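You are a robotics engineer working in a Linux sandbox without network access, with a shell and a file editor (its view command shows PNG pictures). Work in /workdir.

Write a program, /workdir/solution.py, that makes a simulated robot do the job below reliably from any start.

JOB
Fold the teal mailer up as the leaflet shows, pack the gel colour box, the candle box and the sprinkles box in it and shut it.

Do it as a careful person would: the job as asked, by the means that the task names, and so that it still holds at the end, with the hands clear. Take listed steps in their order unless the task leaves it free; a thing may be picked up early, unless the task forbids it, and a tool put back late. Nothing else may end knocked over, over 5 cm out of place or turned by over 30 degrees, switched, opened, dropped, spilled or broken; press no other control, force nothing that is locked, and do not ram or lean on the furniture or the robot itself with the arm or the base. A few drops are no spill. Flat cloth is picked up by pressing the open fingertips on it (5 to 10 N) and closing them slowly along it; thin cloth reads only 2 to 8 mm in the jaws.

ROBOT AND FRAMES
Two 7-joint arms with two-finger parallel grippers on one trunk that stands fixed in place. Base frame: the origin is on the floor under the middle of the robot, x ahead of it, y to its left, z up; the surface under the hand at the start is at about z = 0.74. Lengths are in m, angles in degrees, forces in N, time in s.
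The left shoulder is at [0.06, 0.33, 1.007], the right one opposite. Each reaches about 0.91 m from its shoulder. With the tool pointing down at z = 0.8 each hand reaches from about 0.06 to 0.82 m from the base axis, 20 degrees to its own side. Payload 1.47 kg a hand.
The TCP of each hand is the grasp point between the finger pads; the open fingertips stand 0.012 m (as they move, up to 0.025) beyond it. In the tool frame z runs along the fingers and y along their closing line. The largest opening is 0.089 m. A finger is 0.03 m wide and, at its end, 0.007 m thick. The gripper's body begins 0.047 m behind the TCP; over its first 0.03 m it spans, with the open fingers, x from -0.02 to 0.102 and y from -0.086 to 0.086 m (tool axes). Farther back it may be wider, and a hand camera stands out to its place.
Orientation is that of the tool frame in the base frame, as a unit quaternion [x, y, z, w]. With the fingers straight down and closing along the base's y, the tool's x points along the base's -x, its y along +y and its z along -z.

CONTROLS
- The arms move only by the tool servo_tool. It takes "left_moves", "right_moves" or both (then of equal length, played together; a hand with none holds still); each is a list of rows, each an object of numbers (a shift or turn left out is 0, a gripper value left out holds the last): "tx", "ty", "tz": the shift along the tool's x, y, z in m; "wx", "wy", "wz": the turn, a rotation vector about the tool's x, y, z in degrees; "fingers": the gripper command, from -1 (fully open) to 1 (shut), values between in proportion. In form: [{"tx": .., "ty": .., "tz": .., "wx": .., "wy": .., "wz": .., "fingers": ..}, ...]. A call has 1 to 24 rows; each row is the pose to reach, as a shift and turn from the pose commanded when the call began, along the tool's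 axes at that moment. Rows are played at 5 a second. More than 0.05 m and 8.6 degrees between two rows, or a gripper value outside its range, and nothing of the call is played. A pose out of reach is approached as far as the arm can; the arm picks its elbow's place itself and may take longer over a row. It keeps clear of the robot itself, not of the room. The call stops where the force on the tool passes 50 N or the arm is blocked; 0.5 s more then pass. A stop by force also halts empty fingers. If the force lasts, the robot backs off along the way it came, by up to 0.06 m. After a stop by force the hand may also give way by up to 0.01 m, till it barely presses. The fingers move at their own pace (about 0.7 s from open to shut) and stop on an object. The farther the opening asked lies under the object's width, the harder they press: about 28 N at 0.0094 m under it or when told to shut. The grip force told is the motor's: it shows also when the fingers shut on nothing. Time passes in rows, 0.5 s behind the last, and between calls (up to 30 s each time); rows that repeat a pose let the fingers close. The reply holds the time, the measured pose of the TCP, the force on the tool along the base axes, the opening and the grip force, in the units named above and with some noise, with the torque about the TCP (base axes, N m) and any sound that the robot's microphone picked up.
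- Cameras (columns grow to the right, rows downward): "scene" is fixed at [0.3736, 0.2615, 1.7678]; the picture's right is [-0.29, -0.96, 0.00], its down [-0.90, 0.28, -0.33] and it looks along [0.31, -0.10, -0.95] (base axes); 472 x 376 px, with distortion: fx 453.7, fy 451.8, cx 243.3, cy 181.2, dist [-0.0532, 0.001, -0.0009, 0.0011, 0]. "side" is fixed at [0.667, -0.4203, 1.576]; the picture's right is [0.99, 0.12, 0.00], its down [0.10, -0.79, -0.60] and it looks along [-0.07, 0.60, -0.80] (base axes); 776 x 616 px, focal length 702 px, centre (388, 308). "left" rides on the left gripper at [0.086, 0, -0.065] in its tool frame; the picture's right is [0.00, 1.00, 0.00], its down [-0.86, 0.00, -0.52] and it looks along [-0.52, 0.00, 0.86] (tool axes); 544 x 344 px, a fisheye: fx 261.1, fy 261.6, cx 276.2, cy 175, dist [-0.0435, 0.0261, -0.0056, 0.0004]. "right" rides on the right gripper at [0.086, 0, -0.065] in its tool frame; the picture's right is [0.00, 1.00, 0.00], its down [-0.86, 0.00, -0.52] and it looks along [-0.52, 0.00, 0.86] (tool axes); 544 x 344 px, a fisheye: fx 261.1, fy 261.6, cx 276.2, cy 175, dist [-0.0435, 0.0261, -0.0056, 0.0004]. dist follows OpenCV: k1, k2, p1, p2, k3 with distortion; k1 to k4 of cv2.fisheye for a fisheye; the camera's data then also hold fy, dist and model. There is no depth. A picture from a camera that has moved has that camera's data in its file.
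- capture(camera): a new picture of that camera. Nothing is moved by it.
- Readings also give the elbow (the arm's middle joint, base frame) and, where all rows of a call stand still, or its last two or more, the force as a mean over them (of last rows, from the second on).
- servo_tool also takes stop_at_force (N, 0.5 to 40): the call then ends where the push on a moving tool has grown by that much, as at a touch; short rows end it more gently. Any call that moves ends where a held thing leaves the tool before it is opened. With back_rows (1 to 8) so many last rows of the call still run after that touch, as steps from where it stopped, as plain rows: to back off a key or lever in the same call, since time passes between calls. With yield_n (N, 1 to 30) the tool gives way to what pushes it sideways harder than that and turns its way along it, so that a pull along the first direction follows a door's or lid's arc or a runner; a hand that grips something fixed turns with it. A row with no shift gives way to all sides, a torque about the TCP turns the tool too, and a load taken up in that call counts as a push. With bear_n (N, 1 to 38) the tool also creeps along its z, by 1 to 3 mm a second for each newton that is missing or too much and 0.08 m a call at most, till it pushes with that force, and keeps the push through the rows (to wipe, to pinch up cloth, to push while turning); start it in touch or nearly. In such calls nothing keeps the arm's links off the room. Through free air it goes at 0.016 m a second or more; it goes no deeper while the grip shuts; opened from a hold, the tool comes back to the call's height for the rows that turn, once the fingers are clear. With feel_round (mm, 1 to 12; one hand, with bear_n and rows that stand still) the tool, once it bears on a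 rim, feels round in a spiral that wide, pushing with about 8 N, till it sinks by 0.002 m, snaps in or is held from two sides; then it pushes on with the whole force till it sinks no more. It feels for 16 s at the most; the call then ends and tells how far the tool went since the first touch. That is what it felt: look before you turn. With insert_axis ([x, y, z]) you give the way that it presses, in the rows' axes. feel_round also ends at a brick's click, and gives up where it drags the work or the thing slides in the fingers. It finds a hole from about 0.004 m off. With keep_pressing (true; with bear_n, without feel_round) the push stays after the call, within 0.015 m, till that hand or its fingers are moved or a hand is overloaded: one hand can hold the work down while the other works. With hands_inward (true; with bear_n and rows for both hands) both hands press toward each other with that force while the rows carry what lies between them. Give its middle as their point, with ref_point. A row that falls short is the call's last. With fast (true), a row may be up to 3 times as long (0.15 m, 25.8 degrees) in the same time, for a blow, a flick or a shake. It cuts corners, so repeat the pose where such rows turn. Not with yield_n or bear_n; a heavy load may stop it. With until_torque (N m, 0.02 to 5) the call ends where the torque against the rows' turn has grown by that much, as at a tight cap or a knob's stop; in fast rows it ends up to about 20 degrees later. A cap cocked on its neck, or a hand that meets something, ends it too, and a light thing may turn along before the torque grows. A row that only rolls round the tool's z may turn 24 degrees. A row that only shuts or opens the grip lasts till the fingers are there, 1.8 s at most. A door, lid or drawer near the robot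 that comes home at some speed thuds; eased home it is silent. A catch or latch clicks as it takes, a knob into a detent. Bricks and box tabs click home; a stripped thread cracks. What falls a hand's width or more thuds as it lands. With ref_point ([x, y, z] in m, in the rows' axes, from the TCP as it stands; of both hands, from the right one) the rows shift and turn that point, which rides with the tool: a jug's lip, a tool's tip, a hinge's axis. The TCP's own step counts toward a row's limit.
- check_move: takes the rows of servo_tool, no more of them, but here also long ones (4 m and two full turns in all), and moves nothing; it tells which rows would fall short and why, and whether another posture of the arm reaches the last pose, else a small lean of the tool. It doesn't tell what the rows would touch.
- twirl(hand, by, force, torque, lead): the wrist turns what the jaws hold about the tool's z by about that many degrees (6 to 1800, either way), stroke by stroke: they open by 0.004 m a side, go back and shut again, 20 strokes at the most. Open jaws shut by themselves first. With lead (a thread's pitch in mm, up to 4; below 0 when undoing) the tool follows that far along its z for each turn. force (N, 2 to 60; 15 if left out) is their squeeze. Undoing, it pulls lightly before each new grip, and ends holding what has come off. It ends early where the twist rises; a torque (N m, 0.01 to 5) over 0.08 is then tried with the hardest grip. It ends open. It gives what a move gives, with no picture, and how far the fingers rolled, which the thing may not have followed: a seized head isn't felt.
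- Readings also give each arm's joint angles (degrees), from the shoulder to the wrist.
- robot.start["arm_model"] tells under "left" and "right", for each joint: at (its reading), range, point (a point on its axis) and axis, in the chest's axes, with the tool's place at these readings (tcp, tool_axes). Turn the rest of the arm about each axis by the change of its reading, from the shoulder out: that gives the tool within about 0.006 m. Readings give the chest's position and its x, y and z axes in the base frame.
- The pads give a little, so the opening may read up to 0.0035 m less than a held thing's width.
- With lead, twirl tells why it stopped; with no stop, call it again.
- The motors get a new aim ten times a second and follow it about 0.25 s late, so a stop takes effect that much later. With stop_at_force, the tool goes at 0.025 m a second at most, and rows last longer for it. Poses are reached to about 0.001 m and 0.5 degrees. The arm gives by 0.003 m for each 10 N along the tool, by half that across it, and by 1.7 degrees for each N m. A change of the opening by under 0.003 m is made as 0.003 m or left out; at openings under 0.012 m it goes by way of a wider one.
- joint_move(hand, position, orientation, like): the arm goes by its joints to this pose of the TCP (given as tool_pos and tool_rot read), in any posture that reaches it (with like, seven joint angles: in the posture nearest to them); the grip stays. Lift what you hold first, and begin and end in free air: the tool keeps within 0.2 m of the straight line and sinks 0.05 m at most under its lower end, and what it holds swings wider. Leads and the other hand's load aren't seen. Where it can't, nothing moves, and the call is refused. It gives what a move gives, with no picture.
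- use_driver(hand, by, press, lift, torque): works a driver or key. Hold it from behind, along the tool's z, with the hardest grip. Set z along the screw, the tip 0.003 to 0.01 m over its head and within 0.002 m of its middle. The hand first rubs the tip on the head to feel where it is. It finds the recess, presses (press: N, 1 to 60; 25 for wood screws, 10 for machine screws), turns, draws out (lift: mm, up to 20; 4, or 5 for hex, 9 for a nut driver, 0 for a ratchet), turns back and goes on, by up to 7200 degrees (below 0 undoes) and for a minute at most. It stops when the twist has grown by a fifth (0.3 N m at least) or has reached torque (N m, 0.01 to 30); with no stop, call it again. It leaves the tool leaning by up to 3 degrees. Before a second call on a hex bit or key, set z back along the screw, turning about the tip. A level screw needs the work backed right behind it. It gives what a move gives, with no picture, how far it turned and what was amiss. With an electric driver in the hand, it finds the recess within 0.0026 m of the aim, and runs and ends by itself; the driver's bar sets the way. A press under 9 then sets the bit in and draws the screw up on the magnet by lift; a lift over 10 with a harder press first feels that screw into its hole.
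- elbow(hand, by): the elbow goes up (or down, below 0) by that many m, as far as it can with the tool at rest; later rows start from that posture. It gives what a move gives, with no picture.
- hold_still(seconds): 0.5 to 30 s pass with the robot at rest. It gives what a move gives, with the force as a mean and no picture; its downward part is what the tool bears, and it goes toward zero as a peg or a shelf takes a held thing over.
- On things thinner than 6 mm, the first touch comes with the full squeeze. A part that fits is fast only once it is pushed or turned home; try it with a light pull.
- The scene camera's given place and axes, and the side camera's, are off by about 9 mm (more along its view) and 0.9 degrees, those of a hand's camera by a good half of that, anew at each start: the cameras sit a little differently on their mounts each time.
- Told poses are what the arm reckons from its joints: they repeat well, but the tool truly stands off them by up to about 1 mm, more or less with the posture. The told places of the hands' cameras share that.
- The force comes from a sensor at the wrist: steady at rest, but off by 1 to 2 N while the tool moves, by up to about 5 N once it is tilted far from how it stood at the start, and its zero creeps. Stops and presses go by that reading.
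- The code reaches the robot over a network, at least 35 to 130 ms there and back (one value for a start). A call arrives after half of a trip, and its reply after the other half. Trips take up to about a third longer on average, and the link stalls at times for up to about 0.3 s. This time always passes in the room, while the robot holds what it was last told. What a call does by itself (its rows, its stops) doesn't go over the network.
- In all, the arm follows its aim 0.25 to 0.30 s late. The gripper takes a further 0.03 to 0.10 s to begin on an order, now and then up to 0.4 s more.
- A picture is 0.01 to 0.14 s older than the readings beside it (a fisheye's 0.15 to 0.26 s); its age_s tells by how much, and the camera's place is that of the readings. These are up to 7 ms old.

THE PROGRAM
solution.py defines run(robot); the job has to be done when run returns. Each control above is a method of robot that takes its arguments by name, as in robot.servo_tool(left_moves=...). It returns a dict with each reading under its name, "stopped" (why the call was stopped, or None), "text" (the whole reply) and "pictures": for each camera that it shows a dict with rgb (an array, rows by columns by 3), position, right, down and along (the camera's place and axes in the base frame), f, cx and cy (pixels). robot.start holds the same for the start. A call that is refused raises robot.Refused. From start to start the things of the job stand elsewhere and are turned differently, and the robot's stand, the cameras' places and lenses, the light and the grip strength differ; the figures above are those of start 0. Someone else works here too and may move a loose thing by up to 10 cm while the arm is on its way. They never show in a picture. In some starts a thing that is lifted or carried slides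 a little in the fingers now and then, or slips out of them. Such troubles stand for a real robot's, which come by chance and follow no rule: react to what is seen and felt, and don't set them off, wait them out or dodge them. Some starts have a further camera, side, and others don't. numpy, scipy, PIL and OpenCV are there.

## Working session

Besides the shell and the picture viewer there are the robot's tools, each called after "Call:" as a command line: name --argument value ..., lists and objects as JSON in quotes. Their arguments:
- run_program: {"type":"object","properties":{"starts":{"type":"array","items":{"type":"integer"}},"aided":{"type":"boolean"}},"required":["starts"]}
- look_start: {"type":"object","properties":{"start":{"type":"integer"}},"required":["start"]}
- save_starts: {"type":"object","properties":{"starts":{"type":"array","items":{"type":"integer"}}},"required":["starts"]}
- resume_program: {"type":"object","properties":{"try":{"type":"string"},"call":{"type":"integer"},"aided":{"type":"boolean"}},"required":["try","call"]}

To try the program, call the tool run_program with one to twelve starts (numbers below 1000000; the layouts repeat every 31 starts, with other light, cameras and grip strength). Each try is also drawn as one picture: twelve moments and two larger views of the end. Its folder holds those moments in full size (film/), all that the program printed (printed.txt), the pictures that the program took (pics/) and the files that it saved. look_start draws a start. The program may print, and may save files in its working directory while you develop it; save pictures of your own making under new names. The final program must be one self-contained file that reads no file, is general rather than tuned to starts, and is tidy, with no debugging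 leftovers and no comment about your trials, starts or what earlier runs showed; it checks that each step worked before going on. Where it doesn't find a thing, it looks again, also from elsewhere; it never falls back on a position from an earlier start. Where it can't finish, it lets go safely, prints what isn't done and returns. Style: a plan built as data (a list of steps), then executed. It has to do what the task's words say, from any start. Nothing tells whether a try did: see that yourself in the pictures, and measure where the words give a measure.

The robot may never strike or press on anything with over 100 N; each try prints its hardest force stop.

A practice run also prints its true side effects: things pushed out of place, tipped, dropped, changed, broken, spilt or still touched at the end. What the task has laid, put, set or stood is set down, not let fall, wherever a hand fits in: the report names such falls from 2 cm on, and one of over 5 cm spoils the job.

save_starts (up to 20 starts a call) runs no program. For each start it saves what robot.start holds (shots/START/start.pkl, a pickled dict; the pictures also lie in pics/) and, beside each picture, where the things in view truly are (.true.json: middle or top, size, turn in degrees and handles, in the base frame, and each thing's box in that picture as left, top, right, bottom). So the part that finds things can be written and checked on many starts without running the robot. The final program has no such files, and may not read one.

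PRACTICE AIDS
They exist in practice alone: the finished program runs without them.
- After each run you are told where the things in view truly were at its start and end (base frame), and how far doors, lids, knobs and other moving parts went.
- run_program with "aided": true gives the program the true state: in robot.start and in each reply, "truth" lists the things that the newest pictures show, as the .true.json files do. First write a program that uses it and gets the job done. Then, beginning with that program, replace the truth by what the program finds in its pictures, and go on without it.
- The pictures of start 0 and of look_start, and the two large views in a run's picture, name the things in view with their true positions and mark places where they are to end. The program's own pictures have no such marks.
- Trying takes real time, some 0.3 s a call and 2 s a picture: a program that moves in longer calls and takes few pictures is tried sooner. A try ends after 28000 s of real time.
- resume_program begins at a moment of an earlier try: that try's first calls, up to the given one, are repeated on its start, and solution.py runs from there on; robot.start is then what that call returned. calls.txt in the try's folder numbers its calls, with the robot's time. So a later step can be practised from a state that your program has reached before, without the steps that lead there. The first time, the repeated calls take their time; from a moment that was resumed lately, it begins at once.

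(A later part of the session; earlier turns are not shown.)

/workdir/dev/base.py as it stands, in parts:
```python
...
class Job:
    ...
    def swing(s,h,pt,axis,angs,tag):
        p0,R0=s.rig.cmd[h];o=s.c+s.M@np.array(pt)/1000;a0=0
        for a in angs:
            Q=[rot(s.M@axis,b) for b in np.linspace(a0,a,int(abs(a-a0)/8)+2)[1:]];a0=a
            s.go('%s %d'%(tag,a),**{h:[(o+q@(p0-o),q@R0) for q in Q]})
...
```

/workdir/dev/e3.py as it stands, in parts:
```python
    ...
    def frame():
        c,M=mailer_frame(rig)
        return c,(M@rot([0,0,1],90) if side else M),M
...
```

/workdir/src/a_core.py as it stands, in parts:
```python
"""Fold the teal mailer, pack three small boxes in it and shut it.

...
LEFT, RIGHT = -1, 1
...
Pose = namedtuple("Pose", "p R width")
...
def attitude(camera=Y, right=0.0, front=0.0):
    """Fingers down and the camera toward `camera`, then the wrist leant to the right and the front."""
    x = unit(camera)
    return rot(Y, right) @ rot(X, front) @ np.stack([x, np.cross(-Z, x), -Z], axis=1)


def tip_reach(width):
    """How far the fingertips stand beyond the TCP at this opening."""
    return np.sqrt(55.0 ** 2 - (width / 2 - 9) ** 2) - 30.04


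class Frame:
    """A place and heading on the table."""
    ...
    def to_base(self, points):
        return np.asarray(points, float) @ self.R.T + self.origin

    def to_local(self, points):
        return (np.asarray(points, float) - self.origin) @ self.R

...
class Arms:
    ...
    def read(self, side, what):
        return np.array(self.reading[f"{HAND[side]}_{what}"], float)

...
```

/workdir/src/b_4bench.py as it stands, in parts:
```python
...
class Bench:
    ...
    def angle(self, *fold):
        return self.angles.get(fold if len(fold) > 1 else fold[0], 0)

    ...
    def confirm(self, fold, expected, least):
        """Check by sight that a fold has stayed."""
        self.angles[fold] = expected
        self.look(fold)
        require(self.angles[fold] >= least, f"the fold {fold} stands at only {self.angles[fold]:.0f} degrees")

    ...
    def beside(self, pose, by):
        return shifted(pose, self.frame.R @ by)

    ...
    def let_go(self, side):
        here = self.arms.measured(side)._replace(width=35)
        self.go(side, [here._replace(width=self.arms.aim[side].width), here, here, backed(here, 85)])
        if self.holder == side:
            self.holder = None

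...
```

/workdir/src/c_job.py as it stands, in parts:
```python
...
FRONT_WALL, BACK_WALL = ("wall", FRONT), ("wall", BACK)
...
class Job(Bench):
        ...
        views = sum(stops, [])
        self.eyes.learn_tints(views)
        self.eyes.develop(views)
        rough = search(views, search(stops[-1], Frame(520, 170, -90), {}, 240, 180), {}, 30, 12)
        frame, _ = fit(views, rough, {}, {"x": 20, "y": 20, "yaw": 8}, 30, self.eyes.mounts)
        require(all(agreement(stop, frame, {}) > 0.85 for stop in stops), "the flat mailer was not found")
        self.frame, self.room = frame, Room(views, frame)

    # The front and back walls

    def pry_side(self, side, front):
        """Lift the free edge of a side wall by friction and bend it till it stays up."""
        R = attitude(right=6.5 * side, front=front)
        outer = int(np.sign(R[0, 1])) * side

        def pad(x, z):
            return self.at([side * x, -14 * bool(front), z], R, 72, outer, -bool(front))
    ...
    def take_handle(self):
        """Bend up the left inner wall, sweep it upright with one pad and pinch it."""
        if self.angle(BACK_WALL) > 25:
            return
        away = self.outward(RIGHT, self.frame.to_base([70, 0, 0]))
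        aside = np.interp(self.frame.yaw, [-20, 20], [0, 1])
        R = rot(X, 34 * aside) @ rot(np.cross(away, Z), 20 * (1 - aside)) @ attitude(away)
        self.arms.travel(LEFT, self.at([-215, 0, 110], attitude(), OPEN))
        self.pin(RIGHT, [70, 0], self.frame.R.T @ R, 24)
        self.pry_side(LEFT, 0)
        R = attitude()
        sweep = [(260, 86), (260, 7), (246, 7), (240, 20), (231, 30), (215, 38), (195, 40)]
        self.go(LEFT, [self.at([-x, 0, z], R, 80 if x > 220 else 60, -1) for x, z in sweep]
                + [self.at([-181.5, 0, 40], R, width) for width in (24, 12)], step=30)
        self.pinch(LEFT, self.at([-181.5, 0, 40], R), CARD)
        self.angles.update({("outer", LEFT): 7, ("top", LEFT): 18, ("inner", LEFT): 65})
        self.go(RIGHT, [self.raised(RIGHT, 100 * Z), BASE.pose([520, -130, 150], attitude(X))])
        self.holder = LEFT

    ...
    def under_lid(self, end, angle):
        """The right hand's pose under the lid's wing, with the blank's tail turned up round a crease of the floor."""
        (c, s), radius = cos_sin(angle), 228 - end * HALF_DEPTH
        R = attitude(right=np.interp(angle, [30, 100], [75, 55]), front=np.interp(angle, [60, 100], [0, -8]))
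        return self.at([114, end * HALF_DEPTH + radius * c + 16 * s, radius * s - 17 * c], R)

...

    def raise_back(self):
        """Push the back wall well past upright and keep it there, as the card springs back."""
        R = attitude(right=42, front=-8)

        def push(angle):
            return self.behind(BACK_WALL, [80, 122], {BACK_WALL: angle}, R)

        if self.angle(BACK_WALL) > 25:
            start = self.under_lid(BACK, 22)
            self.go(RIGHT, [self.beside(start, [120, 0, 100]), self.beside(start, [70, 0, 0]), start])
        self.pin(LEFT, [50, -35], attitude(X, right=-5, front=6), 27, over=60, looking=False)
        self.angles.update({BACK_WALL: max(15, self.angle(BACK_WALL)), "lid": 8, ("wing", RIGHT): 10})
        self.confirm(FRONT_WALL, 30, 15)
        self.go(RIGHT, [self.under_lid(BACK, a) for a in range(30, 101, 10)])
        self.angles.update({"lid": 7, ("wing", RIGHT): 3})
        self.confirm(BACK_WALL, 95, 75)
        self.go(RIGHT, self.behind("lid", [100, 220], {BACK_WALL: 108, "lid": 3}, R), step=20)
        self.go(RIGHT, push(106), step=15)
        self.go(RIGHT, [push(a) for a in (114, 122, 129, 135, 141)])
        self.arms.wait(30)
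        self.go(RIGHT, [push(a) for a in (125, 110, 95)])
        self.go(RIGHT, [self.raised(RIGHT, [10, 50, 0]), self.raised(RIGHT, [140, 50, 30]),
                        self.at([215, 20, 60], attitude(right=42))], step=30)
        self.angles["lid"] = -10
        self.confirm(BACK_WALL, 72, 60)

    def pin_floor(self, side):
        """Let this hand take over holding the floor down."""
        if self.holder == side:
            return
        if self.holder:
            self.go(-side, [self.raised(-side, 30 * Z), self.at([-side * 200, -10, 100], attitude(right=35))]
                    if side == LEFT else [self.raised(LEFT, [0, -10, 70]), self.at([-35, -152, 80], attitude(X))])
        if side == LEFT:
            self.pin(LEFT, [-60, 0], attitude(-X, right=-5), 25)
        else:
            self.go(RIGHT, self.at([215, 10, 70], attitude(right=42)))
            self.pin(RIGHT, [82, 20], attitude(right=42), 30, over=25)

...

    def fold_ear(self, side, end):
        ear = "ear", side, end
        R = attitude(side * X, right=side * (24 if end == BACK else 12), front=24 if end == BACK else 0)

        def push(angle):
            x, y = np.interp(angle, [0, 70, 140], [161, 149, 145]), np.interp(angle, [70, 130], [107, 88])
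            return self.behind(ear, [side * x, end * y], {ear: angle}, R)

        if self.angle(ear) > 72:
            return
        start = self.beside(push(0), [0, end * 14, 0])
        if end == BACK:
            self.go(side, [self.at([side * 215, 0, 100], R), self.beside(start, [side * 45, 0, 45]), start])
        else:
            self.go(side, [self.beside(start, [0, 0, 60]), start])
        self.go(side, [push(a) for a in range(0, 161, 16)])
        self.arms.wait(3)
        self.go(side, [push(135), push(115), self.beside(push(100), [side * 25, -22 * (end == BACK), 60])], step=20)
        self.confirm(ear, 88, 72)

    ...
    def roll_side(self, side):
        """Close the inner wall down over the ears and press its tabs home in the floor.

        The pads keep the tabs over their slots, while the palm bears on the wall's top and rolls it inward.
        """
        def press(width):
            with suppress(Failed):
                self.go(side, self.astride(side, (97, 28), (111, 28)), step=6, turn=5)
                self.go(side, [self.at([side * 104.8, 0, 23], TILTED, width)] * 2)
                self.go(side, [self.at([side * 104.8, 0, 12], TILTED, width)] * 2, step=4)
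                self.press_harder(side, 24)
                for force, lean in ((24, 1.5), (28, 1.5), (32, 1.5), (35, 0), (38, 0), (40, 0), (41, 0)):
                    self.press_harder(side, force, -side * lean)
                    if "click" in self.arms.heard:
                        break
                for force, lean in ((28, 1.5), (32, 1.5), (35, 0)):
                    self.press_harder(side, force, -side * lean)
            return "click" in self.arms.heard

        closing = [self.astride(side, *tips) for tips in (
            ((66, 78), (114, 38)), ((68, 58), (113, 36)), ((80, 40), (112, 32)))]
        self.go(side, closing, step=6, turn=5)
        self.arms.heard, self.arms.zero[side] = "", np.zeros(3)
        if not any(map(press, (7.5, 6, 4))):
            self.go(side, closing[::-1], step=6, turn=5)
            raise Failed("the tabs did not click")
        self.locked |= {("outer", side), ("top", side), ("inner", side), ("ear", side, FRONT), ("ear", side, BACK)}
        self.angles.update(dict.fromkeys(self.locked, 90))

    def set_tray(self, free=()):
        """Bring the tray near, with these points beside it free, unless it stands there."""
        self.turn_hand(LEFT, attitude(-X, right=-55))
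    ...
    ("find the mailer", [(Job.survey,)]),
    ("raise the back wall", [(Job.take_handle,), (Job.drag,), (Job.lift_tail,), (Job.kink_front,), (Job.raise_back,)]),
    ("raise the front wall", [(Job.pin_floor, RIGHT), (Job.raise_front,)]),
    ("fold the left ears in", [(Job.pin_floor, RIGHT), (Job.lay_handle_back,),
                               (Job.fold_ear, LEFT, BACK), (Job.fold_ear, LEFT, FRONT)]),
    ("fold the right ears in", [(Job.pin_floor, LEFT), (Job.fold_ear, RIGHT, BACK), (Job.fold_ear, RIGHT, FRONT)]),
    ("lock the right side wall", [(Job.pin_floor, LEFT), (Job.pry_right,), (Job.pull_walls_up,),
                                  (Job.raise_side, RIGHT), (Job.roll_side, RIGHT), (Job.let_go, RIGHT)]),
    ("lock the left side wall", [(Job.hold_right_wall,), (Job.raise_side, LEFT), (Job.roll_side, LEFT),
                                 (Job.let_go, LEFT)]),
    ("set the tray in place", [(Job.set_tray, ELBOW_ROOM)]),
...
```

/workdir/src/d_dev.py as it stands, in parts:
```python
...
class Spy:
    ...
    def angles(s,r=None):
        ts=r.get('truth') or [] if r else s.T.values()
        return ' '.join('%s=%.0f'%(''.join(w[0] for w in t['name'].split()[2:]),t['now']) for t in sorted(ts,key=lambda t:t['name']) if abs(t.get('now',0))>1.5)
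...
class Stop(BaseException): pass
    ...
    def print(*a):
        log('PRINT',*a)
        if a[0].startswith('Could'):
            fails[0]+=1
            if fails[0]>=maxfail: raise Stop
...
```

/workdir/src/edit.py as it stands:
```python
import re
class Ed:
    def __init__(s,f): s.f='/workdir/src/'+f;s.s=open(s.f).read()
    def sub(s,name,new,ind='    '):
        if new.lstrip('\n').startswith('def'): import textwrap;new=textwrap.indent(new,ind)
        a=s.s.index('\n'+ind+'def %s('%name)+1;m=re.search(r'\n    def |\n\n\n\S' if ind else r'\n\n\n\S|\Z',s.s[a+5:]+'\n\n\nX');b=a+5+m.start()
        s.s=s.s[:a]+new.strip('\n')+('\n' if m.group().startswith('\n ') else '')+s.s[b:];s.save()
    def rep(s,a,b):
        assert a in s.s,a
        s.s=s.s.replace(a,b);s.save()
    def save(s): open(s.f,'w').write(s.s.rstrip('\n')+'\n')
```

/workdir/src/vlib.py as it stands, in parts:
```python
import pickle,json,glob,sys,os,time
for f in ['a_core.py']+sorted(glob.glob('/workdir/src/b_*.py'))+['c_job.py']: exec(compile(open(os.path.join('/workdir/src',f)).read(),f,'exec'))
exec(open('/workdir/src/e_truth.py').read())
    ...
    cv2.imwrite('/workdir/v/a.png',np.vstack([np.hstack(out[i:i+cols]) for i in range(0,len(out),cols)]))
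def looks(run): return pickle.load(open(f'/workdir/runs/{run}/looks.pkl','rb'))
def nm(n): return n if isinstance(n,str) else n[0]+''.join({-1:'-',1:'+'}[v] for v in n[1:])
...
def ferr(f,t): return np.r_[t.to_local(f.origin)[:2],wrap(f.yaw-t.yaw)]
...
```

```bash
cd /workdir/src; cat > /tmp/pf.py <<'E'
exec(open('/workdir/src/vlib.py').read())
ears=[]
for d in sorted(sum([glob.glob(f'/workdir/runs/{r}_*') for r in sys.argv[1:]],[])):
  Ls=pickle.load(open(d+'/looks.pkl','rb'));out=[]
  for l in Ls:
    A=lambda k:l['T'].get('teal mailer '+k,{}).get('now',np.nan)
    if l['who']=='raise_back' and l['changed']==(('wall',-1),):
        f=Frame(*l['after']['frame']);p=Pose(*l['aim'][-1]);out.append('pin %.0f,%.0f'%tuple(f.to_local(p.p+tip_reach(0)*p.R[:,2])[:2]))
    if l['who']=='raise_back' and l['angles'].get(('wall',1))==72: out.append('bw %.0f l %.0f'%(A('back wall'),A('lid')))
    if l['who']=='pin_floor' and l['angles'].get(('wall',-1))<50:
        f=Frame(*l['frame']);out.append('moved %.0f,%.0f,%.1f bw %.0f;'%(*ferr(Frame(*l['after']['frame']),f),A('back wall')))
    if l['who']=='fold_ear':
        k=l['changed'][0];ears.append((l['after']['angles'][k],A({-1:'left',1:'right'}[k[1]]+{-1:' front',1:' back'}[k[2]]+' ear')))
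  print(d[14:].replace('start','').ljust(9),*out)
E=np.array(ears);print(np.sort(E[:,0])[:10],np.sort(E[:,1])[:10])
E
python3 /tmp/pf.py 051 064 070 072
```

```text
051_169   pin 55,-32 bw 67 l -9 moved -2,-1,-0.1 bw 63;
051_59    pin 57,-32 bw 68 l -10 moved -2,1,0.1 bw 64;
051_60    pin 57,-30 bw 67 l -8 moved -2,-1,-0.1 bw 63;
051_61    pin 57,-31 bw 68 l -10 moved -2,-1,-0.2 bw 64;
051_63    pin 56,-30 bw 67 l -10 moved -2,-1,-0.3 bw 65;
051_65    pin 56,-31 bw 68 l -10 moved -2,-1,-0.0 bw 64;
051_67    pin 55,-30 bw 67 l -9 moved -2,-0,-0.0 bw 63;
051_70    pin 58,-26 bw 66 l -5 moved -2,-0,-0.1 bw 62;
051_71    pin 60,-24 bw 64 l -3 moved -2,-1,-0.1 bw 60;
051_72    pin 57,-29 bw 67 l -10 moved -2,-2,-0.0 bw 63;
051_73    pin 62,-22 bw 64 l -4 moved -1,-0,-0.1 bw 61;
051_81    pin 55,-32 bw 68 l -11 moved -2,-1,0.1 bw 64;
064_1000  pin 59,-30 bw 67 l -10 moved -1,1,0.0 bw 63;
064_1001  pin 58,-33 bw 68 l -9 moved -6,-2,1.1 bw 65;
064_1003  pin 60,-25 bw 65 l -5 moved -2,-1,0.1 bw 61;
064_1006  pin 58,-35 bw 68 l -10 moved -2,0,-0.1 bw 64;
064_1012  pin 58,-30 bw 68 l -10 moved -2,-1,-0.0 bw 64;
064_1013  pin 56,-34 bw 68 l -10 moved -4,-1,0.8 bw 65;
064_1014  pin 56,-31 bw 68 l -10 moved -2,-1,0.1 bw 64;
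064_1015  pin 57,-33 bw 58 l -5 pin 49,-42 bw 71 l -10 moved -10,1,2.3 bw 69; moved 0,1,0.5 bw 64;
064_46    pin 58,-25 bw 64 l -4 moved -2,-1,-0.0 bw 61;
064_60    pin 58,-28 bw 67 l -6 moved -6,-1,1.3 bw 64;
064_70    pin 56,-27 bw 66 l -9 moved -2,-2,-0.0 bw 63;
064_81    pin 56,-32 bw 68 l -9 moved -2,-2,0.1 bw 63;
070_1016  pin 57,-33 bw 68 l -10 moved -2,1,-0.0 bw 64;
070_1017  pin 57,-31 bw 67 l -9 moved -2,0,0.2 bw 64;
070_1019  pin 59,-26 bw 66 l -9 moved -2,-1,-0.3 bw 63;
070_1028  pin 57,-27 bw 66 l -7 moved -2,-1,-0.0 bw 62;
070_1029  pin 17,-33 pin 55,-31 bw 68 l -10 moved -2,-1,-0.0 bw 64;
070_1030  pin 58,-31 bw 67 l -9 moved -3,-1,-0.1 bw 64;
070_1031  pin 57,-30 bw 67 l -10 moved -1,-0,-0.1 bw 64;
070_1032  pin 57,-31 bw 68 l -9 moved -1,-1,-0.0 bw 63;
070_1033  pin 58,-30 bw 67 l -10 moved -2,-1,-0.1 bw 63;
070_1034  pin 60,-28 bw 66 l -9 moved -2,-2,-0.1 bw 62;
070_1035  pin 55,-30 bw 68 l -10 moved -2,-2,-0.0 bw 64;
070_1036  pin 53,-31 bw 58 l 1 pin 48,-44 bw 70 l -10 moved -12,-3,1.9 bw 70; moved -12,0,2.4 bw 70; moved -1,1,1.3 bw 66;
072_1038  pin 56,-13 bw 59 l 1 pin 49,-44 bw 71 l -8 moved -7,3,2.4 bw 68; moved -0,1,0.4 bw 64;
072_1042  pin 58,-33 bw 67 l -9 moved -2,-1,0.0 bw 63;
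072_1047  pin 62,-23 bw 64 l -1 moved -2,-1,-0.1 bw 60;
[85.3 85.9 86.  86.2 86.3 86.4 86.4 86.4 86.6 86.6] [86.5 87.4 87.6 87.7 88.2 88.2 88.3 88.4 88.4 88.4]
```

```bash
cd /workdir/src; python3 - <<'E'
from edit import Ed
c=Ed('c_job.py')
c.rep('''        self.pin(LEFT, [50, -35], attitude(X, right=-5, front=6), 27, over=60, looking=False)
        self.angles.update({BACK_WALL: max(15, self.angle(BACK_WALL)), "lid": 8, ("wing", RIGHT): 10})
        self.confirm(FRONT_WALL, 30, 15)
''','')
c.rep('''        if self.angle(BACK_WALL) > 25:
            start = self.under_lid(BACK, 22)
            self.go(RIGHT, [self.beside(start, [120, 0, 100]), self.beside(start, [70, 0, 0]), start])
''','')
c.rep('''    def raise_back(self):
''','''    def pin_for_back(self):
        """Pin the floor clear of the back wall's swing. The blank can only be placed by sight once it lies flat."""
        R = attitude(X, right=-5, front=6)
        if self.angle(BACK_WALL) > 25:
            start = self.under_lid(BACK, 22)
            self.go(RIGHT, [self.beside(start, [120, 0, 100]), self.beside(start, [70, 0, 0]), start])
        self.pin(LEFT, [50, -35], R, 27, over=60, looking=False)
        pinned = self.frame.to_base([50, -35, 0])
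        self.angles.update({BACK_WALL: max(15, self.angle(BACK_WALL)), "lid": 8, ("wing", RIGHT): 10})
        self.confirm(FRONT_WALL, 30, 15)
        if abs(self.frame.to_local(pinned)[1] + 21) > 6:
            self.pin(LEFT, [56, -21], R, 27, over=22, looking=False)

    def raise_back(self):
''')
c.rep('''    ("raise the back wall", [(Job.take_handle,), (Job.drag,), (Job.lift_tail,), (Job.kink_front,), (Job.raise_back,)]),
''','''    ("raise the back wall", [(Job.take_handle,), (Job.drag,), (Job.lift_tail,), (Job.kink_front,),
                             (Job.pin_for_back,), (Job.raise_back,)]),
''')
c.rep('''    ("fold the right ears in", [(Job.pin_floor, LEFT), (Job.fold_ear, RIGHT, BACK), (Job.fold_ear, RIGHT, FRONT)]),
''','''    ("fold the right ears in", [(Job.pin_floor, LEFT), (Job.turn_hand, RIGHT, attitude(right=20)),
                                (Job.fold_ear, RIGHT, BACK), (Job.fold_ear, RIGHT, FRONT)]),
''')
c.rep('if self.angle(ear) > 72:','if self.angle(ear) > 80:')
c.rep('self.confirm(ear, 88, 72)','self.confirm(ear, 88, 80)')
c.rep('''        self.angles.update(dict.fromkeys(self.locked, 90))
''','''        self.angles.update(dict.fromkeys(self.locked, 90))
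        with suppress(OutOfReach):
            self.let_go(side)
''')
c.rep('''(Job.raise_side, RIGHT), (Job.roll_side, RIGHT), (Job.let_go, RIGHT)]),''','''(Job.raise_side, RIGHT), (Job.roll_side, RIGHT)]),''')
c.rep('''(Job.roll_side, LEFT),
                                 (Job.let_go, LEFT)]),''','''(Job.roll_side, LEFT)]),''')
E
./mk "0,6"; python3 fake.py 0 7 2>&1 | tail -15; awk 'length>120' a_core.py b_*.py c_job.py
```

```text
0 t 293  485,315,-97 535,310,-103 
 call 104 pull_walls_up5 ('l', 0, [-22, 5, 19, 154, -6, 13, 183])
7 t 291  445,235,-90 535,250,-103 
```

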